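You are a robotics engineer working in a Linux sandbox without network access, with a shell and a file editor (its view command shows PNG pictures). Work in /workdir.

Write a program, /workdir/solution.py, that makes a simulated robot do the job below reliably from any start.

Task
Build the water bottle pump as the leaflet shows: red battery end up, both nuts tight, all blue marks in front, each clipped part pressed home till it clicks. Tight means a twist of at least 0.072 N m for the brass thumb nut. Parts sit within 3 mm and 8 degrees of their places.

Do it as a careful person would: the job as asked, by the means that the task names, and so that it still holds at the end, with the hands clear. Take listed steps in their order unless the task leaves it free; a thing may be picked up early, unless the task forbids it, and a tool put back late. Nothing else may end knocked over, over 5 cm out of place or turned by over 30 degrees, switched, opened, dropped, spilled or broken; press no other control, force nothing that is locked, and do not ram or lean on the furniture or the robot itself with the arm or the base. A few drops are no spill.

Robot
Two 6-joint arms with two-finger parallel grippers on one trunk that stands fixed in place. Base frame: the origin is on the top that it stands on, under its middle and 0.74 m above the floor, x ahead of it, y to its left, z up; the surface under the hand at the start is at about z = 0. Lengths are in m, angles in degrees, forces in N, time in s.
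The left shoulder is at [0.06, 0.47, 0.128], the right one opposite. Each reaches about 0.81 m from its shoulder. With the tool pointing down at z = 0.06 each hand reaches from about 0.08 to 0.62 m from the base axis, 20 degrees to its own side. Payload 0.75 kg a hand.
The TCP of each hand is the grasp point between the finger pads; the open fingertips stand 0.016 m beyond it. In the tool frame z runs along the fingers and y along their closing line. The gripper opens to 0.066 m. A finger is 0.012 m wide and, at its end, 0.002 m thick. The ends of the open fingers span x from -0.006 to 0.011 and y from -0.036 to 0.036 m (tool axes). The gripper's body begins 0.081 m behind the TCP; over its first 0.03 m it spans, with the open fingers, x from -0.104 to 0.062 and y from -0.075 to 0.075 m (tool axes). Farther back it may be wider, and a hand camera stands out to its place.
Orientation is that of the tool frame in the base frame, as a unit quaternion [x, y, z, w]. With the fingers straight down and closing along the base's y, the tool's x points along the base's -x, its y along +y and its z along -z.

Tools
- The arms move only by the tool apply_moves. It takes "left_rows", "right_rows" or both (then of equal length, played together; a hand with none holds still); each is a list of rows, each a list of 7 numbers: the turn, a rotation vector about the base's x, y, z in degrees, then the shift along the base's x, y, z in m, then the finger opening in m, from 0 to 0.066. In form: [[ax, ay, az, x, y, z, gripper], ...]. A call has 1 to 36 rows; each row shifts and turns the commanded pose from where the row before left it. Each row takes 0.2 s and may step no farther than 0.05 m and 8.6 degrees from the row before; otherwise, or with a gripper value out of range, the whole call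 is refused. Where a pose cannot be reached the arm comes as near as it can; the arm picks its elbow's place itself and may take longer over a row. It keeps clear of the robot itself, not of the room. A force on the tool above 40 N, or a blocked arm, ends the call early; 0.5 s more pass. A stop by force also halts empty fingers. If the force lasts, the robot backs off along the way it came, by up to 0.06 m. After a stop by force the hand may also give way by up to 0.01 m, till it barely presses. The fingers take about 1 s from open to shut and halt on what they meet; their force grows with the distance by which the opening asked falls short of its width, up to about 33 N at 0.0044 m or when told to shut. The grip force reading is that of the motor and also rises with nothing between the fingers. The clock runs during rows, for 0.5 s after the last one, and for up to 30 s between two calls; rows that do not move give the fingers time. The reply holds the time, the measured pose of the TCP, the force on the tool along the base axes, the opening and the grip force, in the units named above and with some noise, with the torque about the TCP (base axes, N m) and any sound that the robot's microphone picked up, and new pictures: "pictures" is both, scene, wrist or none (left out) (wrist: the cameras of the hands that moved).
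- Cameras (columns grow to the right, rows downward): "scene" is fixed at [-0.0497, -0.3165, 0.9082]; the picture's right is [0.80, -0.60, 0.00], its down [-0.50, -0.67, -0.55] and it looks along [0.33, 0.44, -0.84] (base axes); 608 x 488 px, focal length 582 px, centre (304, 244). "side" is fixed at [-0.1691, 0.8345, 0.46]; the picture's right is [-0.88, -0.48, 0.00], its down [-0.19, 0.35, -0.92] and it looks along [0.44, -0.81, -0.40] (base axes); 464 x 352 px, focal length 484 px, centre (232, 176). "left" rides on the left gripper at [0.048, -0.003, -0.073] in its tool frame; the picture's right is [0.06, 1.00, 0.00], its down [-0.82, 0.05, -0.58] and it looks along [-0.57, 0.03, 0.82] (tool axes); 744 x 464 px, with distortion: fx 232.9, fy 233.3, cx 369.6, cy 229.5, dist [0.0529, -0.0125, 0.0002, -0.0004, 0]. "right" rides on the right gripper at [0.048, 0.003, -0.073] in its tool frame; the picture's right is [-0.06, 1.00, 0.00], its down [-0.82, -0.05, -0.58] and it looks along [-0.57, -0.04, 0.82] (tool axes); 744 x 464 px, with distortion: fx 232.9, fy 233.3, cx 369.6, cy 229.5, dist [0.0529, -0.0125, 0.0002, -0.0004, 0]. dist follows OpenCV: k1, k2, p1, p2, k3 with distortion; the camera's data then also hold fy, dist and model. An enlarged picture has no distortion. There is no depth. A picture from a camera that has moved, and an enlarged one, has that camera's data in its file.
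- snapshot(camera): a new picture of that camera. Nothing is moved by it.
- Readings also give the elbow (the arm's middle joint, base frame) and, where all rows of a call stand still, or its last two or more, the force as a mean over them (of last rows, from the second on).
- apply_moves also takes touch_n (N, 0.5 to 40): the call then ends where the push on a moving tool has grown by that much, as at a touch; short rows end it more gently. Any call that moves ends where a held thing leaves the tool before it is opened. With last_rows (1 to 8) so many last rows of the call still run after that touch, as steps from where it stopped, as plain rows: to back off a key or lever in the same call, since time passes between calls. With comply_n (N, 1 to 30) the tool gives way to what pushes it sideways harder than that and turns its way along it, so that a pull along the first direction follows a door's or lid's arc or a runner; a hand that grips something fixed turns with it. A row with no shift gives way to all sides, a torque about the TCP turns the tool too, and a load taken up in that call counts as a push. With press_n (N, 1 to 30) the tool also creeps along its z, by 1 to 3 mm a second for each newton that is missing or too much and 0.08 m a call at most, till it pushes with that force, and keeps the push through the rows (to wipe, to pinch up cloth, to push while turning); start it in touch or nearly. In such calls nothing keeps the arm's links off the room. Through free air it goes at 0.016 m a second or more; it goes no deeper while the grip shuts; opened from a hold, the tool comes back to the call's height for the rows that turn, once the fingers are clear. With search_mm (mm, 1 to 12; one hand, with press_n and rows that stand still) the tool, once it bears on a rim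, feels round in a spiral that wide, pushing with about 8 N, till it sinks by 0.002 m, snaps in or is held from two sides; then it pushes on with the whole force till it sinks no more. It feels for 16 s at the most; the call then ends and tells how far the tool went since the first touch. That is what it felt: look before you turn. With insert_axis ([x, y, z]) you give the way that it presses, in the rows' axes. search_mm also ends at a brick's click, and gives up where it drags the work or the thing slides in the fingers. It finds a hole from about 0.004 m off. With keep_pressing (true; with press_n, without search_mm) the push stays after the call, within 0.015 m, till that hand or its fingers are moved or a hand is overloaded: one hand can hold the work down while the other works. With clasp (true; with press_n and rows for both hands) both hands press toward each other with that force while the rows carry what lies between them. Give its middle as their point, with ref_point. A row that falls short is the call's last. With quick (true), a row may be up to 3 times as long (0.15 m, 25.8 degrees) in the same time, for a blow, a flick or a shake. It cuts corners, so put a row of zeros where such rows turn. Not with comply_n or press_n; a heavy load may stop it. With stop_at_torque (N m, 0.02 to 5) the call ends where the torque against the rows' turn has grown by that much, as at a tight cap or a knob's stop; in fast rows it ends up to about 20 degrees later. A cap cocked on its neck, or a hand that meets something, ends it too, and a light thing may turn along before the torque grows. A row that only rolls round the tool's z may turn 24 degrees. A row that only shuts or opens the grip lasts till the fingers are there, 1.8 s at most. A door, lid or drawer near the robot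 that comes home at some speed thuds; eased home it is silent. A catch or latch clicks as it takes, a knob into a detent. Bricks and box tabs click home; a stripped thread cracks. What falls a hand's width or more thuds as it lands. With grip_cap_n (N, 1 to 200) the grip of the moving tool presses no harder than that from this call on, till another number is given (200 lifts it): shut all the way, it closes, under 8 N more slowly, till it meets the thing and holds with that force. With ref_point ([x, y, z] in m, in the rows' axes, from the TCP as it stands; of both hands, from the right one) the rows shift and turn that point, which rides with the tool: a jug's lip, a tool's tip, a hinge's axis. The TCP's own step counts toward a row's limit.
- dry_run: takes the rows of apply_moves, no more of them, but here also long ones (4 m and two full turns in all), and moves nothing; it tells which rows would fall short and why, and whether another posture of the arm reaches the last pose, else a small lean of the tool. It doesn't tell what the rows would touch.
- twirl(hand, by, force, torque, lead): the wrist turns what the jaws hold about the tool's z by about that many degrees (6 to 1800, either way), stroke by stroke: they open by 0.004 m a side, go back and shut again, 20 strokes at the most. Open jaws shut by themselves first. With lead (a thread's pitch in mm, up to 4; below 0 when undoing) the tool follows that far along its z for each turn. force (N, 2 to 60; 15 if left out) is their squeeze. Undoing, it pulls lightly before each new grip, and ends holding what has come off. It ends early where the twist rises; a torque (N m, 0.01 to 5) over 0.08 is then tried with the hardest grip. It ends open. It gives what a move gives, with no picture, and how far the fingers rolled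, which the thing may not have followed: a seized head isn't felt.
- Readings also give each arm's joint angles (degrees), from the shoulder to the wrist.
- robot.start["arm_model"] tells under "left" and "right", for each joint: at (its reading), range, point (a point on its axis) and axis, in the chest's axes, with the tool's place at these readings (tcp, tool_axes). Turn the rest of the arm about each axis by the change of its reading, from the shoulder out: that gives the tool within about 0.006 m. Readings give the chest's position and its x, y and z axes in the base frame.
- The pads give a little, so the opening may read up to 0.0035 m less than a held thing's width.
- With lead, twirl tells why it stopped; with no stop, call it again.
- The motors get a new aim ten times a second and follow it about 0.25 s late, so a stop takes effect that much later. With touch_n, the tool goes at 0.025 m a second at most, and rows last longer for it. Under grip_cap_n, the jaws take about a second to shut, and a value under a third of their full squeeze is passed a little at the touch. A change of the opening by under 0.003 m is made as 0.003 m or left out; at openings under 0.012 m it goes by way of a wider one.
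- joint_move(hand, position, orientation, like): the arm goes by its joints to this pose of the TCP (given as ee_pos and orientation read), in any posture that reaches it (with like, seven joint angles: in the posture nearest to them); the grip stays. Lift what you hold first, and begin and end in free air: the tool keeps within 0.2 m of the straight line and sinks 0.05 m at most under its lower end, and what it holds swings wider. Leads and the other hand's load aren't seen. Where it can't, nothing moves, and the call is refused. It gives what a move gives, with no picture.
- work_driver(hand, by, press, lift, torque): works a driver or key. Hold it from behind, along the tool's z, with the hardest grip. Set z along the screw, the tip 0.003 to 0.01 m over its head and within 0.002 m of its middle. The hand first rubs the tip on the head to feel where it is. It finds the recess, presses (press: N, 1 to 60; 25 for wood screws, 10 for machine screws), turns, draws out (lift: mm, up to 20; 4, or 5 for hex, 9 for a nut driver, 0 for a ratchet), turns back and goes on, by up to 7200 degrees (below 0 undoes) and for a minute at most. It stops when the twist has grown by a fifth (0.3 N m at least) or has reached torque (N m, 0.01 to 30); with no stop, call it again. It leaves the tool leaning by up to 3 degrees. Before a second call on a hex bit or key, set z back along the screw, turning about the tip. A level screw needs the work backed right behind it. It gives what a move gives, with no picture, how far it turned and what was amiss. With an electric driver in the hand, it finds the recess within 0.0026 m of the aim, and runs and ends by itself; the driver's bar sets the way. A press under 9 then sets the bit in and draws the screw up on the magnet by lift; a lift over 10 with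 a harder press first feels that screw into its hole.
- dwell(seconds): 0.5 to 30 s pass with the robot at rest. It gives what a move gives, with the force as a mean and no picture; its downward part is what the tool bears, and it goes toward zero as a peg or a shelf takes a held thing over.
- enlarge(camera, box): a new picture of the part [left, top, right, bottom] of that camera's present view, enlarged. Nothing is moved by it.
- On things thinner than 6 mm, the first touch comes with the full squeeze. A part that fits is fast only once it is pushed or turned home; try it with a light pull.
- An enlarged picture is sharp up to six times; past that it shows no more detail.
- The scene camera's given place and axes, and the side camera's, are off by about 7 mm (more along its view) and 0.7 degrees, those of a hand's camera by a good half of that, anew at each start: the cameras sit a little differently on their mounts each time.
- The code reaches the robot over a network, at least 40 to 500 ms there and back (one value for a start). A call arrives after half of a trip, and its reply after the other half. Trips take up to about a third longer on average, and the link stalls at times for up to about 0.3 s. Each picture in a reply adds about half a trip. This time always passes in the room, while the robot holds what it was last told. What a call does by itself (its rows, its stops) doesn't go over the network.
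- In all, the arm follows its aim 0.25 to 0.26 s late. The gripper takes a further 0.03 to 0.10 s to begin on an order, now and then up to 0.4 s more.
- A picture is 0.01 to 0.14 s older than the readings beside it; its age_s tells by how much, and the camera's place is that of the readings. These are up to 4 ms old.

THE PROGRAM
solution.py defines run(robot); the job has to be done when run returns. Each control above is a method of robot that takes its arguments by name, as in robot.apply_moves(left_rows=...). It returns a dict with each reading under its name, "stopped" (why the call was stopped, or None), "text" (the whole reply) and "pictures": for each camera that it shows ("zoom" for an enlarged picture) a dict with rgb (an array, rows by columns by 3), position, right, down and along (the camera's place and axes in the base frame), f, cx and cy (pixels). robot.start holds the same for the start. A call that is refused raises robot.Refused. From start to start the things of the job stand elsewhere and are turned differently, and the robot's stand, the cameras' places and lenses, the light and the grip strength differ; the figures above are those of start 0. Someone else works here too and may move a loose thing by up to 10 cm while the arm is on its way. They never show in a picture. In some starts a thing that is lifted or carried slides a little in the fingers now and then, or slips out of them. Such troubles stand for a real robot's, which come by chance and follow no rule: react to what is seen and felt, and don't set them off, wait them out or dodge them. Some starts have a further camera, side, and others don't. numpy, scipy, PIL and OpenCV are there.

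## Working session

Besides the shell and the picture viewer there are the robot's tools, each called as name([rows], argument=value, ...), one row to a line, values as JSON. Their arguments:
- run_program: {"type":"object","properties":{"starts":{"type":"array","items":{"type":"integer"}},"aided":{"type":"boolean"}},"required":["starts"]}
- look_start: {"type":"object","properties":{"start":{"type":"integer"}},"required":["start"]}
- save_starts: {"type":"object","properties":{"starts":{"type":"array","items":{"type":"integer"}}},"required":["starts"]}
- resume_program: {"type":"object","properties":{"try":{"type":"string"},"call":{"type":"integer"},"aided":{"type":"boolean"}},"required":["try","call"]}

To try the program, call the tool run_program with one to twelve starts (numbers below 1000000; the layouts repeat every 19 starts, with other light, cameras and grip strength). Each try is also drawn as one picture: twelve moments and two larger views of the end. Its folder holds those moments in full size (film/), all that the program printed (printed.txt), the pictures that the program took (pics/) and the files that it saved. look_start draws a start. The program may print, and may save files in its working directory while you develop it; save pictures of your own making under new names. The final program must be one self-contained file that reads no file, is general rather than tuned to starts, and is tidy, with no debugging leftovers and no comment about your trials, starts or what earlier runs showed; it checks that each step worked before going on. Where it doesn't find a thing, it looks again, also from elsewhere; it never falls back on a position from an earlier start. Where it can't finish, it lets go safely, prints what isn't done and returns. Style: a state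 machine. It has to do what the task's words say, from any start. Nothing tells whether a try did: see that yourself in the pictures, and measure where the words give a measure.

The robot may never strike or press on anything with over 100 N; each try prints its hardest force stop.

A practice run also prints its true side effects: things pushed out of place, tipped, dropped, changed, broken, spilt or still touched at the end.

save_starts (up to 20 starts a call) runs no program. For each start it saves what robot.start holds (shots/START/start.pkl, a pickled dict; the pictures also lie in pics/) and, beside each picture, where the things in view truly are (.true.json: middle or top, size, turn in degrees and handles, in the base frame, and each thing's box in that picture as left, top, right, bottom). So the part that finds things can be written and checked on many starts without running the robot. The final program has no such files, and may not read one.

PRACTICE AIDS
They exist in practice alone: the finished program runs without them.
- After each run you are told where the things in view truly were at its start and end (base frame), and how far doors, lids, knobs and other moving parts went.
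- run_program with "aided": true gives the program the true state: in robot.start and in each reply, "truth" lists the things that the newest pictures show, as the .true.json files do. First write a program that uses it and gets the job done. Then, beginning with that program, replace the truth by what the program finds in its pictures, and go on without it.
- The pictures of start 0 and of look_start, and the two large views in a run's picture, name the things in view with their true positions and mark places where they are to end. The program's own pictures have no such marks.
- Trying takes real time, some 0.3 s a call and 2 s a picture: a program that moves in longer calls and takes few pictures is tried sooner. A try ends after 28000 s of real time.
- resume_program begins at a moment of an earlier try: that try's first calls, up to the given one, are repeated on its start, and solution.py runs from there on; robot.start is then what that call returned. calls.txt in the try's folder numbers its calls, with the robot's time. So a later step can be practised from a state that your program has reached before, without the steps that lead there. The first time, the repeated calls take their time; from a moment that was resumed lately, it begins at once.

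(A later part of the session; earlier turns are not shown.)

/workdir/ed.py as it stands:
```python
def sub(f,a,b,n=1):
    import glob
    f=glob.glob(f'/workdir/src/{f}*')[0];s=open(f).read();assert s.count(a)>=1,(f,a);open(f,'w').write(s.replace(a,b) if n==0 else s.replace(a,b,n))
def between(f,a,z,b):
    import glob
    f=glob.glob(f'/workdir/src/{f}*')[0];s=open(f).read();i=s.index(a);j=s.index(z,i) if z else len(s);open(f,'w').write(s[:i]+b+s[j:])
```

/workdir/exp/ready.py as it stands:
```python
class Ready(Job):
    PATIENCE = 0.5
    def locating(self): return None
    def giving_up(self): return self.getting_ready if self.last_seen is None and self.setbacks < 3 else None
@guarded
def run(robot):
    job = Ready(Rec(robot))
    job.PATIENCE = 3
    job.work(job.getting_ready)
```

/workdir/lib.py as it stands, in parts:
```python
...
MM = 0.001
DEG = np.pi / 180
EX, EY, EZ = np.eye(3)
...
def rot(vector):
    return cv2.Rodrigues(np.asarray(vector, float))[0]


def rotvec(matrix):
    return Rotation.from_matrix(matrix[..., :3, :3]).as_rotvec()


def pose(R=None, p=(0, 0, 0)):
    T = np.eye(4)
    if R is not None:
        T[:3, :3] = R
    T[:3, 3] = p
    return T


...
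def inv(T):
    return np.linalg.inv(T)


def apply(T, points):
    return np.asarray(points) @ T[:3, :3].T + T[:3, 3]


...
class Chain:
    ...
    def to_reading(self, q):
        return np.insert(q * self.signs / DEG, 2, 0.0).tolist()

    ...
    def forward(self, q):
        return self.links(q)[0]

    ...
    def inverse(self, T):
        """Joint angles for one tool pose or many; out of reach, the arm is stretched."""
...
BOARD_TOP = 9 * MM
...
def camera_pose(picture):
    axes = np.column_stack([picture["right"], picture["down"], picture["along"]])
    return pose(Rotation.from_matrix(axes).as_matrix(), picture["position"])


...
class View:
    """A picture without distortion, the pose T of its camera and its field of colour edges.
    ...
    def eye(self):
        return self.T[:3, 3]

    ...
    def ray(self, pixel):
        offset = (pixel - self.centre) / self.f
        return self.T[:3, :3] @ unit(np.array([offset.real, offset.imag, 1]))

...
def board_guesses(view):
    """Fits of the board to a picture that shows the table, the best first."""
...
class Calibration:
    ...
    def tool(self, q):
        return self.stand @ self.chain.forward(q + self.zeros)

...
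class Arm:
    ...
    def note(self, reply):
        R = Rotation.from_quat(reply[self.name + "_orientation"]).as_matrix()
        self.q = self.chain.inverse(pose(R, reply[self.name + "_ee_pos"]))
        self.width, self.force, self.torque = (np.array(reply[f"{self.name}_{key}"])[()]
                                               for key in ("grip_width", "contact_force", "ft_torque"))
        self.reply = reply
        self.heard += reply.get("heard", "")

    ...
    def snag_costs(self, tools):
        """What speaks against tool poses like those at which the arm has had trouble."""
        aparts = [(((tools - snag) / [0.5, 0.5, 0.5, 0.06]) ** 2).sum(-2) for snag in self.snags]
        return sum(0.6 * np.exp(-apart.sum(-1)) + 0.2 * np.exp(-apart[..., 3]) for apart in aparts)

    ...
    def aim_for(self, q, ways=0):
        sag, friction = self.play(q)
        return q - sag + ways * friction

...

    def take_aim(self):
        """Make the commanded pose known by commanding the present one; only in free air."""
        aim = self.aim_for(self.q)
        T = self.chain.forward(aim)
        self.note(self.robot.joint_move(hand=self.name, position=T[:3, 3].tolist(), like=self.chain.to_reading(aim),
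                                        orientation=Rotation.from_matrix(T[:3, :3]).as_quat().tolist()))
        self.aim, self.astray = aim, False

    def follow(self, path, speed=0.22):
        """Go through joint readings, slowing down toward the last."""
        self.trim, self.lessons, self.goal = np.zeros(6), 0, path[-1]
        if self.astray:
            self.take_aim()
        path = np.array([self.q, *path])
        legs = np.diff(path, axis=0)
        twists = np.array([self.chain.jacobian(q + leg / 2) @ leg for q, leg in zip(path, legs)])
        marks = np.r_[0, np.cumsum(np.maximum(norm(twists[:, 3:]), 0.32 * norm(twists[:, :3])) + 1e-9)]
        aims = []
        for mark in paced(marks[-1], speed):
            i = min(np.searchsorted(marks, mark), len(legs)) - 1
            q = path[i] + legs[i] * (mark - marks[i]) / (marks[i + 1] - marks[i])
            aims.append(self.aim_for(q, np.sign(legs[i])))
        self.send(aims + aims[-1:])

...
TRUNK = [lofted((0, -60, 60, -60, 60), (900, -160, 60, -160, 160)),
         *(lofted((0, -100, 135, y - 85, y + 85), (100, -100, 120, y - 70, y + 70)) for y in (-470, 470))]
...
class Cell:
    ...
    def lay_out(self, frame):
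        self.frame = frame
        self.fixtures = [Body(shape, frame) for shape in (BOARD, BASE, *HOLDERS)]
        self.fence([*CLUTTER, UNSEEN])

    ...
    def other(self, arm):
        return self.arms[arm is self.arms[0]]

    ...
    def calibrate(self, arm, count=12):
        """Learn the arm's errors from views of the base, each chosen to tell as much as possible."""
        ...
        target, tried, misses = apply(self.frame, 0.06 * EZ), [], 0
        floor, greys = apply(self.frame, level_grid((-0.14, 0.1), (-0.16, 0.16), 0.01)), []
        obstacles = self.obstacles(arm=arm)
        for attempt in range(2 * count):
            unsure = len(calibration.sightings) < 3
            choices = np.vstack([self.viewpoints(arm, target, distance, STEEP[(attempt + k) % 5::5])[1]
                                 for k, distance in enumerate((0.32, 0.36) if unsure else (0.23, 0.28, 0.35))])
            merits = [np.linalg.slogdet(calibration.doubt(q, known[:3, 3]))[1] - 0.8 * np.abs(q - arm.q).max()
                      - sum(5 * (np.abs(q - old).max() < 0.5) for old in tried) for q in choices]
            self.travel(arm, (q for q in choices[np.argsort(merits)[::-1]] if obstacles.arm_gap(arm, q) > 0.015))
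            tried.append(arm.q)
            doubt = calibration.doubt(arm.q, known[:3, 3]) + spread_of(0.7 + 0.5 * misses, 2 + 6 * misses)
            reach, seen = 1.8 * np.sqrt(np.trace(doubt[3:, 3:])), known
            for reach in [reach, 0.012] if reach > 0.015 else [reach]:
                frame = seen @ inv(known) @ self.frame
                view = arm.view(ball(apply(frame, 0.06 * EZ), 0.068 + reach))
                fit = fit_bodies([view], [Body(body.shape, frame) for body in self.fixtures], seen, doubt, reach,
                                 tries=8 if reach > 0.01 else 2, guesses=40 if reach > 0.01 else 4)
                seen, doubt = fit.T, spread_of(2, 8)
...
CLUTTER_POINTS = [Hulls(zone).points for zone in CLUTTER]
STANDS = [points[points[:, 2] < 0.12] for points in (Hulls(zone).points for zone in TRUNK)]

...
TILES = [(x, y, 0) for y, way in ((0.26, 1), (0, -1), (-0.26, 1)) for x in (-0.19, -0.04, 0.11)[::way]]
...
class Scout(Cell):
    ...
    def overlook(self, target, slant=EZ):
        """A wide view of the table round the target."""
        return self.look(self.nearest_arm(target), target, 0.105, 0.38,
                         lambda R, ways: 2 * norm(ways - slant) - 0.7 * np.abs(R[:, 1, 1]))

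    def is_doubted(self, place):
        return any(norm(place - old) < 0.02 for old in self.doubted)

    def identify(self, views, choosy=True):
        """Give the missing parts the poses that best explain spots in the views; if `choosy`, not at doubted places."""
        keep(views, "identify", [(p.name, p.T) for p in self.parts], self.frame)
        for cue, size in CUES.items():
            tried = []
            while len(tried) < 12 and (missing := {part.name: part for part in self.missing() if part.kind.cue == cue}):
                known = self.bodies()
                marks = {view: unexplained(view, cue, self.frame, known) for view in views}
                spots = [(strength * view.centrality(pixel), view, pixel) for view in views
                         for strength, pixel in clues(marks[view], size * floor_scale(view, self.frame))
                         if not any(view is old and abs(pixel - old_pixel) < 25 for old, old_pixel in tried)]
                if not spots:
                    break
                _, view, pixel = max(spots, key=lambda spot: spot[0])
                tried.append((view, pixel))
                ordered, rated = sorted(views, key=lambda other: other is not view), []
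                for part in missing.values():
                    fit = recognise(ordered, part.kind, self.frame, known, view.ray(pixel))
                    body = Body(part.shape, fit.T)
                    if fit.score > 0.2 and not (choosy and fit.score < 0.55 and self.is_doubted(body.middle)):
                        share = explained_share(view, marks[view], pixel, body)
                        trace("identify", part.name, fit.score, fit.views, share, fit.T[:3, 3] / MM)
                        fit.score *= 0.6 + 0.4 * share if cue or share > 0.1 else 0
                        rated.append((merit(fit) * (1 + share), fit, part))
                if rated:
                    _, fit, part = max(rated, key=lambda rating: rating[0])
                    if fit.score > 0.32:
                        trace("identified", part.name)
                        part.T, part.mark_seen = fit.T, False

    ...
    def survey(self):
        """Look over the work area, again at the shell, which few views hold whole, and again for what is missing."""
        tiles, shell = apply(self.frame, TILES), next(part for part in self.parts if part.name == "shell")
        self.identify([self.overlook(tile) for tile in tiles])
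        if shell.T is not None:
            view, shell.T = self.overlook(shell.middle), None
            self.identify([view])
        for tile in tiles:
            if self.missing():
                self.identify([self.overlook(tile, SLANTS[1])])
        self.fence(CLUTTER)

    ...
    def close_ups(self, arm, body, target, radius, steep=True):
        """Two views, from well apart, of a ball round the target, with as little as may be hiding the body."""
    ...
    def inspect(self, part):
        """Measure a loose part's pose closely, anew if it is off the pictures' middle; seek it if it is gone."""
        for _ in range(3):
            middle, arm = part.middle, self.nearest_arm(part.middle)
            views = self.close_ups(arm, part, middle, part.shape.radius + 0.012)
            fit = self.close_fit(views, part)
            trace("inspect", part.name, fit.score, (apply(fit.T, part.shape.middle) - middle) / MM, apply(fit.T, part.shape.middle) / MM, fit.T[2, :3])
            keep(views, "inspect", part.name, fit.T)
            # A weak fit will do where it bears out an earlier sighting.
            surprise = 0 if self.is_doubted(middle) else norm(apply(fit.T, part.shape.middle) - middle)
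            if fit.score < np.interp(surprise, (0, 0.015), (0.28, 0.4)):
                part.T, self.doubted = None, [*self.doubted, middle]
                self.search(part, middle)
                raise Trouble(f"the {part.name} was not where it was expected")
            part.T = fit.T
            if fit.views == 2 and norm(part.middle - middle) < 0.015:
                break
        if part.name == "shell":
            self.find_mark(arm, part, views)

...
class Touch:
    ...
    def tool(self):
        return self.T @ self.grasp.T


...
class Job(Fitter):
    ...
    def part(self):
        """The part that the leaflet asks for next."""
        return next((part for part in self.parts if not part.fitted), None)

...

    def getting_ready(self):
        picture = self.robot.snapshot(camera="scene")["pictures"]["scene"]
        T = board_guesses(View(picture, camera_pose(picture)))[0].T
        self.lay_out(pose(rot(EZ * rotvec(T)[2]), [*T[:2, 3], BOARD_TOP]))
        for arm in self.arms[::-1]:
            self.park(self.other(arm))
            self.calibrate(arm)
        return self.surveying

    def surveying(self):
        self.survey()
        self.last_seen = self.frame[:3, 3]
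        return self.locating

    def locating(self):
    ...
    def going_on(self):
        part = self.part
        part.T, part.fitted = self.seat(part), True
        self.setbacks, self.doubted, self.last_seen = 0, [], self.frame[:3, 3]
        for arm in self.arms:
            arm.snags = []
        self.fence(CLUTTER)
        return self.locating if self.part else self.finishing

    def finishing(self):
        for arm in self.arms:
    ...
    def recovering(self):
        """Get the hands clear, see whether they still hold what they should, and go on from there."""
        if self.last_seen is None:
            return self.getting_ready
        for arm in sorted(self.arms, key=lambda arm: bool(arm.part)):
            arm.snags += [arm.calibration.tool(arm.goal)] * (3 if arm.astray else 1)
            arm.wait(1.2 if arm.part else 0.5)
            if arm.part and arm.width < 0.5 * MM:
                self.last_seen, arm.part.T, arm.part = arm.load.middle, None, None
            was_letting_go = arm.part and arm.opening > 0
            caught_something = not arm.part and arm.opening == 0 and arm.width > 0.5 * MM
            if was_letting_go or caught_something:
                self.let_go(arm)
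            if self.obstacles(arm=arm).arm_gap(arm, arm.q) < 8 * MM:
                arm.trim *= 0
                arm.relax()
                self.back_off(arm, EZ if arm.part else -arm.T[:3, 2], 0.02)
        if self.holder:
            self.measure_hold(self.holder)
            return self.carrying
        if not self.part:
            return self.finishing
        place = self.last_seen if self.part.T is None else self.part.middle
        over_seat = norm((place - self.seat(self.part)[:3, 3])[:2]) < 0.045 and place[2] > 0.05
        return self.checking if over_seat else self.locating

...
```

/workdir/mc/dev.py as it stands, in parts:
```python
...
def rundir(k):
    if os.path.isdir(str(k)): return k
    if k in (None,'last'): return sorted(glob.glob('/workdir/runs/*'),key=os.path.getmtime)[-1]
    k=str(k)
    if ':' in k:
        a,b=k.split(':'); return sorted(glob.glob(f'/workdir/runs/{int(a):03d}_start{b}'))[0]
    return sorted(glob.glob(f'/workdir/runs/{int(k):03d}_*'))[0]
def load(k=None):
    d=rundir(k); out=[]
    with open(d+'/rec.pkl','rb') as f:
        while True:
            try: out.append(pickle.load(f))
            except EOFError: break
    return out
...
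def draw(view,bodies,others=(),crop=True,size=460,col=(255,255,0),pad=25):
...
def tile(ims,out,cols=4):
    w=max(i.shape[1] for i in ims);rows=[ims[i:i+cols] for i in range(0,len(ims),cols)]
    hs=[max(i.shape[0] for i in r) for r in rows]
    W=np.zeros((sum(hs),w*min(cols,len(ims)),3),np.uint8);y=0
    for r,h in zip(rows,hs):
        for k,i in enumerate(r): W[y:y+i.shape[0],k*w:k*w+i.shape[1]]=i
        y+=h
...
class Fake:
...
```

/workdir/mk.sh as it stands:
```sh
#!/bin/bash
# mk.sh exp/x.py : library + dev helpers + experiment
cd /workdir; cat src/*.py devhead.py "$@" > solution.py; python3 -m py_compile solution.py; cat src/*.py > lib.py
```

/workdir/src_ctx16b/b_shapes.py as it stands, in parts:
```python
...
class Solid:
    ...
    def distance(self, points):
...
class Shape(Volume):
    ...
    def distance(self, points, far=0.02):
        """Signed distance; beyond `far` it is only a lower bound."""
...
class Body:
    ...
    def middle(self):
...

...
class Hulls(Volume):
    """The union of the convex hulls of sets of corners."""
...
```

```bash
cd /workdir && cat pz.py; cat runs/060_start205/pics/061_zoom.json; ls runs/060_start205/pics/*.png | sed 's/.*\///' | head -70 | tr '\n' ' '; sed -n 1,80p src/d_vision.py
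```

```text
from dev import *
# pz.py RUN:start from to
d=rundir(sys.argv[1]);ims=[]
for f in sorted(glob.glob(d+'/pics/*.png'),key=lambda f:int(os.path.basename(f).split('_')[0])):
    n=int(os.path.basename(f).split('_')[0])
    if int(sys.argv[2])<=n<=int(sys.argv[3]):
        im=np.array(Image.open(f).convert('RGB'));s=340/max(im.shape[:2]);im=cv2.resize((255*(im/255.)**.7).astype(np.uint8),None,fx=s,fy=s,interpolation=cv2.INTER_AREA)
        cv2.putText(im,str(n),(4,14),0,.5,(0,255,255));ims.append(im)
tile(ims,sys.argv[4] if len(sys.argv)>4 else 'v/a.png',5)
{"position": [0.4209, 0.1359, 0.2856], "right": [-0.4432, 0.8958, -0.0331], "down": [0.8912, 0.4443, 0.0918], "along": [0.097, 0.0112, -0.9952], "f": 569.6, "cx": 372.2, "cy": 540.3, "age_s": 0.048}000_left.png 000_right.png 000_scene.png 000_side.png 001_scene.png 007_zoom.png 008_zoom.png 011_zoom.png 012_zoom.png 014_zoom.png 017_zoom.png 020_zoom.png 022_zoom.png 025_zoom.png 027_zoom.png 030_zoom.png 032_zoom.png 035_zoom.png 037_zoom.png 041_zoom.png 042_zoom.png 045_zoom.png 046_zoom.png 048_zoom.png 051_zoom.png 054_zoom.png 056_zoom.png 059_zoom.png 061_zoom.png 064_zoom.png 066_zoom.png 069_zoom.png 071_zoom.png 074_zoom.png 076_zoom.png 078_zoom.png 081_zoom.png 083_zoom.png 085_zoom.png 089_zoom.png 091_zoom.png 094_zoom.png 097_scene.png 099_zoom.png 103_zoom.png 105_zoom.png 107_zoom.png 109_zoom.png 112_zoom.png 114_zoom.png 115_zoom.png 117_zoom.png 121_zoom.png 123_zoom.png 125_zoom.png 127_scene.png 129_zoom.png 133_zoom.png 135_zoom.png 137_zoom.png 139_zoom.png 142_zoom.png 144_zoom.png 146_zoom.png 150_zoom.png 152_zoom.png 154_zoom.png 156_scene.png 158_zoom.png 162_zoom.png 

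# ---------------------------------------------------------------------------
# Vision: shapes are fitted to the edges in pictures
# ---------------------------------------------------------------------------

def camera_pose(picture):
    axes = np.column_stack([picture["right"], picture["down"], picture["along"]])
    return pose(Rotation.from_matrix(axes).as_matrix(), picture["position"])


def sample(image, pixels):
    """Bilinear samples at pixels given as column + i row; zero outside the image."""
    flat = np.asarray(pixels, np.complex64).ravel()
    padded = np.resize(flat, (-(-len(flat) // 256), 256))
    values = cv2.remap(image, padded.view(np.float32).reshape(-1, 256, 2), None, cv2.INTER_LINEAR)
    return values.reshape(padded.size, -1)[:len(flat)].reshape(np.shape(pixels) + image.shape[2:])


def response(field, pixels, normals):
    """How strongly an edge field shows an edge across the given normals."""
    values, doubled = sample(field, pixels), normals * normals
    return values[..., 0] * doubled.real + values[..., 1] * doubled.imag


# Each paint's ranges of lightness, saturation and hue, on a log scale and compared with the board.
ANY = (-999, 999)
PAINTS = {"red": (ANY, (0.5, 2), (-8, 16)),
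          "brass": (ANY, (0.55, 2), (38, 62)),
          "cream": (ANY, (0.17, 0.48), (34, 52)),
          "green": (ANY, (0.16, 2), (105, 160)),
          "sky": (ANY, (0.3, 2), (-178, -153)),
          "blue": (ANY, (0.33, 2), (-157, -128)),
          "dark": ((-9, -0.4), (-1, 0.22), ANY),
          "white": ((-0.5, 9), (-1, 0.19), ANY),
          "steel": ((-1.1, 9), (-1, 0.3), ANY),
          "gloss": ((-9, 0.1), (-1, 0.55), ANY)}


def log_colour(rgb):
    return np.log(rgb + np.float32(8))


def likeness(colours, paint):
    """How well log colours match a paint, from 0 to 1."""
    red, green, blue = np.moveaxis(colours, -1, 0)
    chroma = red - (green + blue) / 2 + 0.866j * (green - blue)
    result = 1.0
    for value, (low, high), ease in zip((colours.mean(-1), np.abs(chroma), np.angle(chroma, True)),
                                        PAINTS[paint], (0.3, 0.08, 5)):
        result = result * np.clip(0.5 + np.minimum(value - low, high - value) / ease, 0, 1)
    return result


class View:
    """A picture without distortion, the pose T of its camera and its field of colour edges.

    Pixels are complex numbers.  The field holds each edge's strength at twice its angle."""

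    def __init__(self, picture, T, masks=(), grey=0.0):
        self.rgb, self.T, self.f, self.grey = picture["rgb"], T, picture["f"], grey
        self.centre = complex(picture["cx"], picture["cy"]) - (0.5 + 0.5j)
        self.clear = np.ones(self.rgb.shape[:2], np.float32)
        self.clear[:3], self.clear[-3:], self.clear[:, :3], self.clear[:, -3:] = 0, 0, 0, 0
        for corners in masks:
            cv2.fillConvexPoly(self.clear, self.outline(corners), 0)
        tones = cv2.GaussianBlur(np.sqrt(self.rgb.astype(np.float32) + 12), (0, 0), 0.9)
        gx, gy = cv2.Scharr(tones, -1, 1, 0, scale=1 / 32), cv2.Scharr(tones, -1, 0, 1, scale=1 / 32)
        total = np.ones((1, 3), np.float32)
        self.field = cv2.merge([cv2.transform(gx * gx - gy * gy, total), cv2.transform(2 * gx * gy, total)])
        strength = cv2.magnitude(self.field[..., 0], self.field[..., 1])
        self.noise = 8 * np.median(strength[::5, ::5]) + 0.004
        self.levels = {0: self.field * (self.clear / (strength + 2 * self.noise))[..., None]}

    @property
    def eye(self):
        return self.T[:3, 3]

    def blurred(self, sigma):
        sigma = round(sigma)
```

```bash
cd /workdir && export OMP_NUM_THREADS=1 OPENBLAS_NUM_THREADS=1 && cat > t61.py <<'E'
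from dev import *
d=rundir('60:205')
calls=[l.split()[-1] for l in open(d+'/calls.txt')]
zs=iter(sorted(glob.glob(d+'/pics/*_zoom.png')))
def P(f): return dict(json.load(open(f[:-4]+'.json')),rgb=np.array(Image.open(f).convert('RGB')))
groups=[];prev=None
for c in calls:
    if c=='enlarge':
        if prev!='enlarge': groups.append([])
        f=next(zs,None)
        if f: groups[-1].append(f)
    prev=c
groups=iter(groups)
ro=Fake();ro.start=load('61:205')[0][2]
for h in('left','right'): ro.start['pictures'][h]['rgb']=np.zeros((464,744,3))
ro.snapshot=lambda camera: dict(pictures=dict(scene=P(d+'/pics/001_scene.png')))
cur=[]
def enl(camera,box):
    f=cur.pop(0) if len(cur)>1 else cur[0]
    return dict(pictures=dict(zoom=P(f)))
ro.enlarge=enl
lib.trace=lambda *a: print(*a)
class J(lib.Job):
    def park(s,a): pass
    def travel(s,arm,goals,must=True):
        cur[:]=next(groups); arm.q=arm.chain.inverse(camera_pose(P(cur[0]))@inv(arm.calibration.drawn_mount)); return True
j=J(ro); j.getting_ready()
tiles=apply(j.frame,TILES)
V=[j.overlook(t) for t in tiles]
j.identify(V)
pickle.dump((V,j.frame),open('v/205.pkl','wb'))
tile([draw(v,[p for p in j.parts if p.T is not None],crop=False,size=400) for v in V],'v/a.png',3)
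E
python3 t61.py 2>&1 | tail -40
```

```text
calibrate left 6.2780814714408555 0.5962984953992402 [ 0.14 -0.    0.02 -0.13  0.07 -0.33]
calibrate left 6.270410520187971 0.6431176933432231 [ 0.01 -0.05  0.01  0.22 -0.21  0.21]
calibrate left 6.262715775826033 0.716251096754523 [ 0.02 -0.07  0.01 -0.02  0.05 -0.21]
calibrate left 6.262648243210854 0.7231090925310459 [-0.    0.01 -0.08 -0.14  0.07  0.02]
calibrate left 6.262338047334986 0.6908123958917667 [ 0.05  0.01 -0.02 -0.11 -0.11  0.07]
calibrate left 6.2608640268540805 0.6792570111507737 [ 0.14 -0.04  0.05 -0.11  0.13 -0.16]
identify circuit 0.6574060333580779 3 0.9998437 [404.93 224.78  20.96]
identified circuit
identify valve 0.7656180504869301 1 0.9988602 [304.04 103.37   7.15]
identified valve
identify battery 0.7729175025030205 1 0.99894357 [320.04 160.66   6.86]
identified battery
identify ring 0.7526426649351551 2 0.9995483 [ 353.26 -262.76    5.2 ]
identified ring
identify nut 0.6324152942763516 3 0.9990566 [265.46 -66.3    9.23]
identified nut
identify nut 0.6485295850693903 3 0.99901825 [ 256.66 -106.91    9.42]
identified nut
identify head 0.6099912075131217 1 0.99721086 [192.17 240.52   3.04]
identified head
identify lid 0.6765301687482231 2 0.996056 [181.74 -93.98   4.81]
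identified lid
identify shell 0.3838419709735578 1 0.6297044 [ 69.16 434.11  33.78]
identified shell
identify motor 0.5195911881531621 2 0.89037657 [223.28 161.59  20.53]
identify spacer 0.2752789448334649 2 0.60532486 [205.25 191.59  27.33]
identify key 0.34362652374322683 2 0.40348235 [218.6  180.08  23.37]
identified motor
identify spacer 0.23156761665266581 1 0.52556366 [407.11 106.48  14.42]
identify spout 0.4767140952559796 1 0.8308488 [386.14  84.06  13.35]
identify key 0.3747874951500731 2 0.23075028 [392.77  99.81  25.35]
identified spout
identify spacer 0.6604415558711808 1 0.9709962 [320.11 224.91   8.52]
identify key 0.3583304484939658 2 0.7835225 [311.23 224.03  33.56]
identified spacer
identify spacer 0.7760051623973079 1 0.99372256 [320.2  284.75   8.88]
identify key 0.45115479582598533 1 0.99937224 [309.31 288.87   7.88]
identified spacer
identify key 0.49900645482678857 1 0.6346695 [ 262.83 -188.96    3.03]
identified key
```

View /workdir/v/a.png

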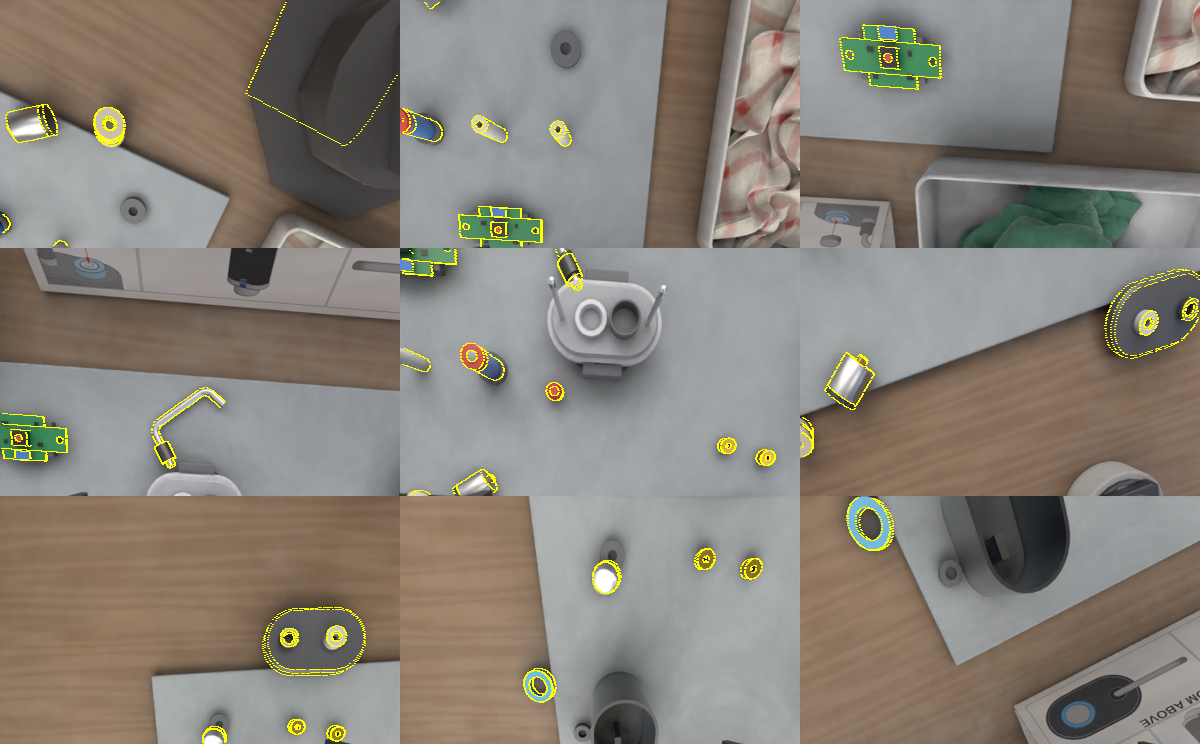

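```bash
cd /workdir && export OMP_NUM_THREADS=1 OPENBLAS_NUM_THREADS=1 && cat ed.py && cat > t62.py <<'E'
from dev import *
out={}
for d in glob.glob('runs/*'):
    try:
        s=pickle.load(open(d+'/rec.pkl','rb'))[2]
        if s['time_s']>0.5 or 'arm_model' not in s: continue
    except Exception: continue
    out[int(d.split('start')[-1])]=(s['right_joint angles'],s['left_joint angles'],s['right_ee_pos'],s['left_ee_pos'])
print(len(out))
for k,v in sorted(out.items(),key=lambda kv:kv[1][0][3])[:16]: print(k,v)
print(np.percentile([v[0][3] for v in out.values()],[0,5,25,50,75,100]),np.percentile([v[1][3] for v in out.values()],[0,5,25,50,75,100]))
print(np.min([v[2] for v in out.values()],0)*1000,np.max([v[2] for v in out.values()],0)*1000)
print(np.min([v[3] for v in out.values()],0)*1000,np.max([v[3] for v in out.values()],0)*1000)
E
python3 t62.py
```

```text
def sub(f,a,b,n=1):
    import glob
    f=glob.glob(f'/workdir/src/{f}*')[0];s=open(f).read();assert s.count(a)>=1,(f,a);open(f,'w').write(s.replace(a,b) if n==0 else s.replace(a,b,n))
def between(f,a,z,b):
    import glob
    f=glob.glob(f'/workdir/src/{f}*')[0];s=open(f).read();i=s.index(a);j=s.index(z,i) if z else len(s);open(f,'w').write(s[:i]+b+s[j:])
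175
200 ([63.9, 48.5, 0.0, 11.5, 0.0, 121.0, 63.4], [26.6, -6.6, 0.0, 88.3, 0.0, 99.6, 26.5], [0.2888, -0.0022, 0.2322], [0.3438, 0.3283, 0.2769])
158 ([55.9, 47.9, 0.0, 13.4, 0.0, 120.6, 55.4], [18.3, 6.6, 0.0, 80.2, 0.0, 94.6, 18.3], [0.3511, -0.0401, 0.2296], [0.4287, 0.3481, 0.2363])
62 ([55.9, 46.6, 0.0, 14.9, 0.0, 119.8, 55.5], [37.6, -4.0, 0.0, 83.4, 0.0, 101.8, 37.5], [0.3499, -0.0407, 0.2339], [0.3209, 0.2698, 0.2868])
166 ([63.1, 42.7, 0.0, 17.4, 0.1, 121.2, 62.6], [48.8, -3.3, 0.0, 78.2, 0.0, 106.1, 48.7], [0.2872, -0.0217, 0.2577], [0.2761, 0.2226, 0.309])
107 ([55.8, 44.6, 0.0, 18.8, 0.1, 118.1, 55.3], [39.3, 2.3, 0.0, 85.6, 0.0, 93.3, 39.1], [0.3502, -0.043, 0.2346], [0.3442, 0.2376, 0.2364])
139 ([62.7, 39.5, 0.0, 20.7, 0.0, 120.4, 62.2], [49.4, 3.7, 0.0, 70.6, -0.1, 106.8, 49.4], [0.287, -0.0302, 0.2707], [0.2967, 0.194, 0.3049])
60 ([63.8, 43.5, 0.0, 20.9, 0.1, 116.9, 63.3], [25.3, -9.5, 0.0, 92.4, 0.0, 98.4, 25.1], [0.2876, -0.007, 0.2348], [0.3337, 0.3408, 0.2714])
54 ([63.8, 42.7, 0.0, 22.4, 0.0, 116.2, 63.2], [26.9, -7.0, 0.0, 87.4, 0.0, 100.8, 26.9], [0.2877, -0.0081, 0.2342], [0.3402, 0.3277, 0.2833])
109 ([63.7, 42.7, 0.0, 22.4, 0.1, 116.3, 63.2], [38.4, -1.6, 0.0, 90.3, 0.0, 92.5, 38.1], [0.2874, -0.0085, 0.2346], [0.332, 0.2548, 0.2373])
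148 ([63.7, 42.5, 0.0, 22.9, 0.1, 116.1, 63.2], [36.8, -6.0, 0.0, 77.6, 0.0, 109.6, 36.7], [0.2877, -0.0088, 0.2343], [0.3069, 0.2853, 0.3278])
138 ([55.7, 42.4, 0.0, 23.1, 0.1, 116.0, 55.3], [49.4, 2.7, 0.0, 76.3, 0.0, 102.3, 49.2], [0.3496, -0.0453, 0.2341], [0.2968, 0.1941, 0.2827])
108 ([63.7, 42.0, 0.0, 23.8, 0.1, 115.7, 63.2], [37.1, -7.0, 0.0, 89.0, 0.0, 99.2, 37.0], [0.2872, -0.0093, 0.2343], [0.3114, 0.2799, 0.2751])
159 ([62.9, 39.0, 0.0, 24.0, 0.1, 118.3, 62.4], [31.2, -7.8, 0.0, 81.7, 0.0, 107.2, 31.0], [0.2866, -0.0263, 0.2599], [0.3191, 0.3131, 0.3165])
143 ([55.7, 41.9, 0.0, 24.0, 0.0, 115.6, 55.2], [8.7, -4.9, 0.0, 83.8, -0.2, 102.2, 8.7], [0.3495, -0.0461, 0.2345], [0.3804, 0.422, 0.2899])
87 ([63.7, 41.8, 0.0, 24.2, 0.1, 115.4, 63.2], [37.5, -4.0, 0.0, 80.6, 0.1, 104.6, 37.3], [0.2875, -0.0096, 0.2347], [0.3188, 0.2711, 0.3013])
124 ([55.7, 41.7, 0.0, 24.4, 0.0, 115.4, 55.2], [37.4, -4.4, 0.0, 81.5, 0.0, 104.1, 37.3], [0.3494, -0.0462, 0.2344], [0.3181, 0.2731, 0.299])
[11.5  22.75 33.8  40.7  60.45 99.5 ] [ 57.    72.25  78.4   81.7   85.75 103.8 ]
[ 260.8 -470.8  201.3] [394.5  -2.2 290.1]
[260.  100.9 235.4] [439.  482.2 368.6]
```

```bash
cd /workdir && export OMP_NUM_THREADS=1 OPENBLAS_NUM_THREADS=1 && python3 - <<'E'
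from ed import *
between('e_','    def take_aim(self):','    def follow(','''    def take_aim(self, change=0):
        """Make the commanded pose known by commanding the present one, or one near it; only in free air."""
        aim = self.aim_for(self.q + change)
        T = self.chain.forward(aim)
        self.note(self.robot.joint_move(hand=self.name, position=T[:3, 3].tolist(), like=self.chain.to_reading(aim),
                                        orientation=Rotation.from_matrix(T[:3, :3]).as_quat().tolist()))
        self.aim, self.astray = aim, False

    def bend_elbow(self):
        """Draw the arm in if it is so nearly straight that its elbow might fold the wrong way."""
        if self.reply[self.name + "_joint angles"][3] * DEG < self.chain.crook + 8 * DEG:
            self.take_aim(np.array([0, -20, 36, 0, -16, 0]) * DEG)

''')
between('k_','    def getting_ready(self):','    def surveying(','''    def getting_ready(self):
        """The board is sought anew till a hand's camera has seen it too."""
        for arm in self.arms:
            arm.bend_elbow()
        if not any(arm.calibration.sightings for arm in self.arms):
            picture = self.robot.snapshot(camera="scene")["pictures"]["scene"]
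            T = board_guesses(View(picture, camera_pose(picture)))[0].T
            self.lay_out(pose(rot(EZ * rotvec(T)[2]), [*T[:2, 3], BOARD_TOP]))
        for arm in self.arms[::-1]:
            self.park(self.other(arm))
            self.calibrate(arm)
        return self.surveying

''')
sub('k_','''        if self.last_seen is None:
            return self.getting_ready
        for arm in sorted(self.arms, key=lambda arm: bool(arm.part)):
            arm.snags += [arm.calibration.tool(arm.goal)] * (3 if arm.astray else 1)
''','''        for arm in self.arms:
            arm.snags += [arm.calibration.tool(arm.goal)] * (3 if arm.astray else 1)
        if self.last_seen is None:
            return self.getting_ready
        for arm in sorted(self.arms, key=lambda arm: bool(arm.part)):
''')
sub('f_','''                      - sum(5 * (np.abs(q - old).max() < 0.5) for old in tried) for q in choices]
''','''                      - sum(5 * (np.abs(q - old).max() < 0.5) for old in tried)
                      - 3 * arm.snag_costs(calibration.tool(q)) for q in choices]
''')
sub('g_','''STANDS = [points''','''ROBOT = Hulls(*TRUNK)
STANDS = [points''')
sub('g_','''                    if fit.score > 0.2 and not (choosy and fit.score < 0.55 and self.is_doubted(body.middle)):
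''','''                    if fit.score < 0.2 or ROBOT.distance(body.middle[None])[0] < 0:
                        continue
                    if not (choosy and fit.score < 0.55 and self.is_doubted(body.middle)):
''')
sub('g_','''    def is_doubted(self, place):''','''    def forget(self, part):
        """Count a part as missing, and doubt the place at which it was thought to be."""
        part.T, self.doubted = None, [*self.doubted, part.middle]

    def is_doubted(self, place):''')
sub('g_','''            view, shell.T = self.overlook(shell.middle), None
            self.identify([view])
''','''            self.forget(shell)
            self.identify([self.overlook(self.doubted[-1])], choosy=False)
''')
sub('g_','''            views = self.close_ups(arm, part, middle, part.shape.radius + 0.012)
            fit = self.close_fit''','''            try:
                views = self.close_ups(arm, part, middle, part.shape.radius + 0.012)
            except Trouble:
                self.forget(part)
                raise
            fit = self.close_fit''')
sub('g_','''                part.T, self.doubted = None, [*self.doubted, middle]
                self.search''','''                self.forget(part)
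                self.search''')
E
./mk.sh exp/ready.py; grep -n "class Hulls" -A32 src/b_shapes.py; cat final.py; python3 t61.py | grep -B1 "identified shell"
```

```text
205:class Hulls(Volume):
206-    """The union of the convex hulls of sets of corners."""
207-
208-    def __init__(self, *corner_sets):
209-        super().__init__(np.vstack(corner_sets))
210-        hulls = [ConvexHull(corners) for corners in corner_sets]
211-        planes = [np.unique(hull.equations.round(5), axis=0) for hull in hulls]
212-        self.planes, self.firsts = np.vstack(planes), np.cumsum([0, *map(len, planes[:-1])])
213-        sides = [hull.points[np.delete(face, k)] for hull in hulls for i, face in enumerate(hull.simplices)
214-                 for k, j in enumerate(hull.neighbors[i])
215-                 if i < j and norm(hull.equations[i] - hull.equations[j]) > 1e-4]
216-        self.points = np.vstack([*corner_sets, *(a + np.outer(spaced(norm(b - a), 14 * MM), b - a) for a, b in sides)])
217-
218-    def distance(self, points, far=None):
219-        gaps = self.planes[:, :3] @ points.T + self.planes[:, 3:]
220-        return np.min([part.max(0) for part in np.split(gaps, self.firsts[1:])], axis=0)
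import ast,glob,sys
s=''.join(open(f).read() for f in sorted(glob.glob('/workdir/src/*.py')))
def dev(n): return isinstance(n,ast.Expr) and isinstance(n.value,ast.Call) and getattr(n.value.func,'id','') in ('trace','keep')
drop=set()
for n in ast.walk(ast.parse(s)):
    if dev(n) or isinstance(n,ast.If) and not n.orelse and all(map(dev,n.body)): drop|=set(range(n.lineno,n.end_lineno+1))
out=''.join(l for i,l in enumerate(s.splitlines(True),1) if i not in drop)
ast.parse(out); open('/workdir/final_solution.py','w').write(out)
# unused names
t=ast.parse(out); import collections,builtins
names=collections.Counter(n.id for n in ast.walk(t) if isinstance(n,ast.Name) and isinstance(n.ctx,ast.Load))
attrs=collections.Counter(n.attr for n in ast.walk(t) if isinstance(n,ast.Attribute) and isinstance(n.ctx,ast.Load))
defs={n.name for n in ast.walk(t) if isinstance(n,(ast.FunctionDef,ast.ClassDef))}|{n.id for n in ast.walk(t) if isinstance(n,ast.Name) and isinstance(n.ctx,ast.Store)}|{n.attr for n in ast.walk(t) if isinstance(n,ast.Attribute) and isinstance(n.ctx,ast.Store)}|{n.arg for n in ast.walk(t) if isinstance(n,ast.arg)}|{a.asname or a.name for n in ast.walk(t) if isinstance(n,(ast.Import,ast.ImportFrom)) for a in n.names}
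print('unused:',sorted(d for d in defs if not names[d] and not attrs[d]))
print('undefined:',sorted(n for n in names if n not in defs and not hasattr(builtins,n)))
for f in ast.walk(t):
    if isinstance(f,ast.FunctionDef):
        st={n.id for n in ast.walk(f) if isinstance(n,ast.Name) and isinstance(n.ctx,ast.Store)}|{a.arg for a in f.args.args}
        ld={n.id for n in ast.walk(f) if isinstance(n,ast.Name) and isinstance(n.ctx,ast.Load)}
        if st-ld-{'_','self'}: print('local unused',f.name,st-ld-{'_','self'})
L=out.splitlines(); print(len(L),'lines;',sum(len(l)>120 for l in L),'over 120; longest',max(map(len,L)))
identify shell 0.3838419709735578 1 0.6297044 [ 69.16 434.11  33.78]
identified shell
```

```bash
cd /workdir && export OMP_NUM_THREADS=1 OPENBLAS_NUM_THREADS=1 && cat >> t61.py <<'E'
sh=[p for p in j.parts if p.name=='shell'][0]
print(sh.middle/MM, sh.T, ROBOT.distance(sh.middle[None]), ROBOT.distance(apply(sh.T,sh.shape.hull)).min())
v=V[0]
for px in [(248,95),(272,183),(338,216),(290,0)]:
    s=v.rgb.shape[1]/400; r=v.ray(complex(*px)*s)
    for z in (-0.009,0.0,0.02): print(px,z,(v.eye+r*(z-v.eye[2])/r[2])/MM)
E
python3 t61.py | tail -17
```

```text
identified key
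[ 69.12 387.23  28.28] [[ 0.   -1.   -0.    0.07]
 [-0.12  0.   -0.99  0.43]
 [ 0.99  0.   -0.12  0.03]
 [ 0.    0.    0.    1.  ]] [0.] -0.04150224534140684
(248, 95) -0.009 [115.7  346.95  -9.  ]
(248, 95) 0.0 [115.75 345.83   0.  ]
(248, 95) 0.02 [115.86 343.34  20.  ]
(272, 183) -0.009 [173.33 406.15  -9.  ]
(272, 183) 0.0 [172.07 403.69   0.  ]
(272, 183) 0.02 [169.28 398.21  20.  ]
(338, 216) -0.009 [174.13 488.77  -9.  ]
(338, 216) 0.0 [172.86 484.43   0.  ]
(338, 216) 0.02 [170.03 474.79  20.  ]
(290, 0) -0.009 [ 44.66 346.93  -9.  ]
(290, 0) 0.0 [ 46.32 345.81   0.  ]
(290, 0) 0.02 [ 50.02 343.32  20.  ]
```

```bash
cd /workdir && export OMP_NUM_THREADS=1 OPENBLAS_NUM_THREADS=1 && python3 - <<'E'
from ed import *
sub('g_','ROBOT.distance(body.middle[None])[0] < 0:','ROBOT.distance(apply(fit.T, part.shape.hull)).min() < -8 * MM:')
E
./mk.sh exp/ready.py; python3 t61.py 2>&1| grep -i "shell\|Error"; python3 final.py
```

```text
identify shell 0.7145963390773387 1 0.88281834 [ 390.89 -183.13    8.09]
identified shell
unused: ['_', 'run']
undefined: []
local unused distance {'far'}
local unused cost {'R'}
2465 lines; 0 over 120; longest 120
```

run_program(starts=[200,158,205])

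```text
start 200: the program ran to its end; ended at 161 s after 79 calls; force stops 0; side effects: none; picture: runs/062_start200/film.png
truly, at the start (base frame, m): red valve middle [0.343, 0.157, 0.017], turned 37.0 degrees; blue battery middle [0.31, 0.185, 0.042], turned -90.0 degrees; white spacer middle [0.31, 0.25, 0.043], turned -90.0 degrees; white spacer middle [0.31, 0.31, 0.043], turned -90.0 degrees; green circuit board middle [0.395, 0.25, 0.027], turned -90.0 degrees; blue lamp ring middle [0.102, -0.135, 0.004], turned 158.0 degrees; pump head middle [0.302, 0.38, 0.02], turned 173.0 degrees; pump motor middle [0.257, 0.386, 0.021], turned 13.0 degrees; brass thumb nut middle [0.258, 0.003, 0.014], turned -179.0 degrees; brass thumb nut middle [0.239, -0.124, 0.014], turned -177.0 degrees; black pump shell middle [0.42, -0.071, 0.038], turned 25.0 degrees; grey pump lid middle [0.32, -0.05, 0.022], turned -90.0 degrees; silver key middle [0.277, -0.15, 0.017], turned 124.0 degrees; steel spout middle [0.382, -0.186, 0.016], turned 142.0 degrees; pump base middle [0.345, 0.085, 0.067], turned -90.0 degrees; pump parts board middle [0.325, 0.085, 0.026], turned -90.0 degrees
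truly, at the end (base frame, m): red valve middle [0.343, 0.157, 0.017], turned 37.0 degrees; blue battery middle [0.31, 0.185, 0.042], turned -90.0 degrees; white spacer middle [0.31, 0.25, 0.043], turned -90.0 degrees; white spacer middle [0.31, 0.31, 0.043], turned -90.0 degrees; green circuit board middle [0.395, 0.25, 0.027], turned -90.0 degrees; blue lamp ring middle [0.102, -0.135, 0.004], turned 158.0 degrees; pump head middle [0.302, 0.38, 0.02], turned 173.0 degrees; pump motor middle [0.257, 0.386, 0.021], turned 13.0 degrees; brass thumb nut middle [0.258, 0.003, 0.014], turned -179.0 degrees; brass thumb nut middle [0.239, -0.124, 0.014], turned -177.0 degrees; black pump shell middle [0.42, -0.071, 0.038], turned 25.0 degrees; grey pump lid middle [0.32, -0.05, 0.022], turned -90.0 degrees; silver key middle [0.277, -0.15, 0.017], turned 124.0 degrees; steel spout middle [0.382, -0.186, 0.016], turned 142.0 degrees; tea towel middle [0.291, 0.532, 0.02], its own corners [[0.404, 0.457, 0.029], [0.404, 0.606, 0.005], [0.19, 0.606, 0.005], [0.182, 0.461, 0.024]], 25% lying open; white towel tub middle [0.293, 0.53, 0.025], turned -90.0 degrees
Not finished (None). Not fitted: valve, battery, head, motor, spacer, spacer, circuit, nut, nut, shell, lid, spout, ring, key

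start 158: the program ran to its end; ended at 170 s after 80 calls; force stops 0; side effects: none; picture: runs/062_start158/film.png
truly, at the start (base frame, m): red valve middle [0.202, 0.203, 0.017], turned 159.0 degrees; blue battery middle [0.334, 0.154, 0.042], turned 174.0 degrees; white spacer middle [0.31, 0.2, 0.043], turned -90.0 degrees; white spacer middle [0.31, 0.26, 0.043], turned -90.0 degrees; green circuit board middle [0.395, 0.2, 0.027], turned -90.0 degrees; blue lamp ring middle [0.185, -0.221, 0.011], turned 117.0 degrees; pump head middle [0.148, 0.351, 0.011], turned 178.0 degrees; pump motor middle [0.246, 0.0, 0.021], turned 163.0 degrees; brass thumb nut middle [0.247, -0.109, 0.014], turned 171.0 degrees; brass thumb nut middle [0.259, -0.173, 0.014], turned -151.0 degrees; black pump shell middle [0.448, -0.11, 0.038], turned 12.0 degrees; grey pump lid middle [0.32, -0.1, 0.022], turned -90.0 degrees; silver key middle [0.315, -0.269, 0.017], turned 114.0 degrees; steel spout middle [0.394, -0.203, 0.016], turned -166.0 degrees; pump base middle [0.345, 0.035, 0.067], turned -90.0 degrees; pump parts board middle [0.325, 0.035, 0.026], turned -90.0 degrees
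truly, at the end (base frame, m): red valve middle [0.202, 0.203, 0.017], turned 159.0 degrees; blue battery middle [0.334, 0.154, 0.042], turned 174.0 degrees; white spacer middle [0.31, 0.2, 0.043], turned -90.0 degrees; white spacer middle [0.31, 0.26, 0.043], turned -90.0 degrees; green circuit board middle [0.395, 0.2, 0.027], turned -90.0 degrees; blue lamp ring middle [0.185, -0.221, 0.011], turned 117.0 degrees; pump head middle [0.148, 0.351, 0.011], turned 178.0 degrees; pump motor middle [0.246, 0.0, 0.021], turned 163.0 degrees; brass thumb nut middle [0.247, -0.109, 0.014], turned 171.0 degrees; brass thumb nut middle [0.259, -0.173, 0.014], turned -151.0 degrees; black pump shell middle [0.448, -0.11, 0.038], turned 12.0 degrees; grey pump lid middle [0.32, -0.1, 0.022], turned -90.0 degrees; silver key middle [0.315, -0.269, 0.017], turned 114.0 degrees; steel spout middle [0.394, -0.203, 0.016], turned -166.0 degrees; tea towel middle [0.291, 0.482, 0.02], its own corners [[0.404, 0.407, 0.029], [0.404, 0.556, 0.005], [0.19, 0.556, 0.005], [0.182, 0.411, 0.024]], 25% lying open; white towel tub middle [0.293, 0.48, 0.025], turned -90.0 degrees
Not finished (None). Not fitted: valve, battery, head, motor, spacer, spacer, circuit, nut, nut, shell, lid, spout, ring, key

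start 205: the program ran to its end; ended at 157 s after 81 calls; force stops 0; side effects: none; picture: runs/062_start205/film.png
truly, at the start (base frame, m): red valve middle [0.294, 0.128, 0.017], turned -22.0 degrees; blue battery middle [0.31, 0.185, 0.042], turned -90.0 degrees; white spacer middle [0.31, 0.25, 0.043], turned -90.0 degrees; white spacer middle [0.31, 0.31, 0.043], turned -90.0 degrees; green circuit board middle [0.395, 0.25, 0.027], turned -90.0 degrees; blue lamp ring middle [0.344, -0.239, 0.009], turned 163.0 degrees; pump head middle [0.177, 0.267, 0.015], turned -84.0 degrees; pump motor middle [0.202, 0.203, 0.021], turned 27.0 degrees; brass thumb nut middle [0.256, -0.041, 0.014], turned -76.0 degrees; brass thumb nut middle [0.247, -0.082, 0.014], turned -60.0 degrees; black pump shell middle [0.381, -0.158, 0.056], turned 177.0 degrees; grey pump lid middle [0.169, -0.069, 0.018], turned 88.0 degrees; silver key middle [0.256, -0.167, 0.016], turned -174.0 degrees; steel spout middle [0.416, 0.094, 0.016], turned 120.0 degrees; pump base middle [0.345, 0.085, 0.067], turned -90.0 degrees; green staff t-shirt middle [0.588, 0.398, 0.048], its own corners (two of the hem, then the upper outer ends) [[0.682, 0.406, 0.008], [0.578, 0.378, 0.006], [0.668, 0.527, 0.016], [0.657, 0.338, 0.005]], the middle of its top edge [0.477, 0.43, 0.008], 12% lying open
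truly, at the end (base frame, m): red valve middle [0.294, 0.128, 0.017], turned -22.0 degrees; blue battery middle [0.31, 0.185, 0.042], turned -90.0 degrees; white spacer middle [0.31, 0.25, 0.043], turned -90.0 degrees; white spacer middle [0.31, 0.31, 0.043], turned -90.0 degrees; green circuit board middle [0.395, 0.25, 0.027], turned -90.0 degrees; blue lamp ring middle [0.344, -0.239, 0.009], turned 163.0 degrees; pump head middle [0.177, 0.267, 0.015], turned -84.0 degrees; pump motor middle [0.202, 0.203, 0.021], turned 27.0 degrees; brass thumb nut middle [0.256, -0.041, 0.014], turned -76.0 degrees; brass thumb nut middle [0.247, -0.082, 0.014], turned -60.0 degrees; black pump shell middle [0.381, -0.158, 0.056], turned 177.0 degrees; grey pump lid middle [0.169, -0.069, 0.018], turned 88.0 degrees; silver key middle [0.256, -0.167, 0.016], turned -174.0 degrees; steel spout middle [0.416, 0.094, 0.016], turned 120.0 degrees; tea towel middle [0.291, 0.532, 0.02], its own corners [[0.404, 0.457, 0.029], [0.404, 0.606, 0.005], [0.19, 0.606, 0.005], [0.182, 0.461, 0.024]], 25% lying open; white towel tub middle [0.293, 0.53, 0.025], turned -90.0 degrees
Not finished (None). Not fitted: valve, battery, head, motor, spacer, spacer, circuit, nut, nut, shell, lid, spout, ring, key
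```

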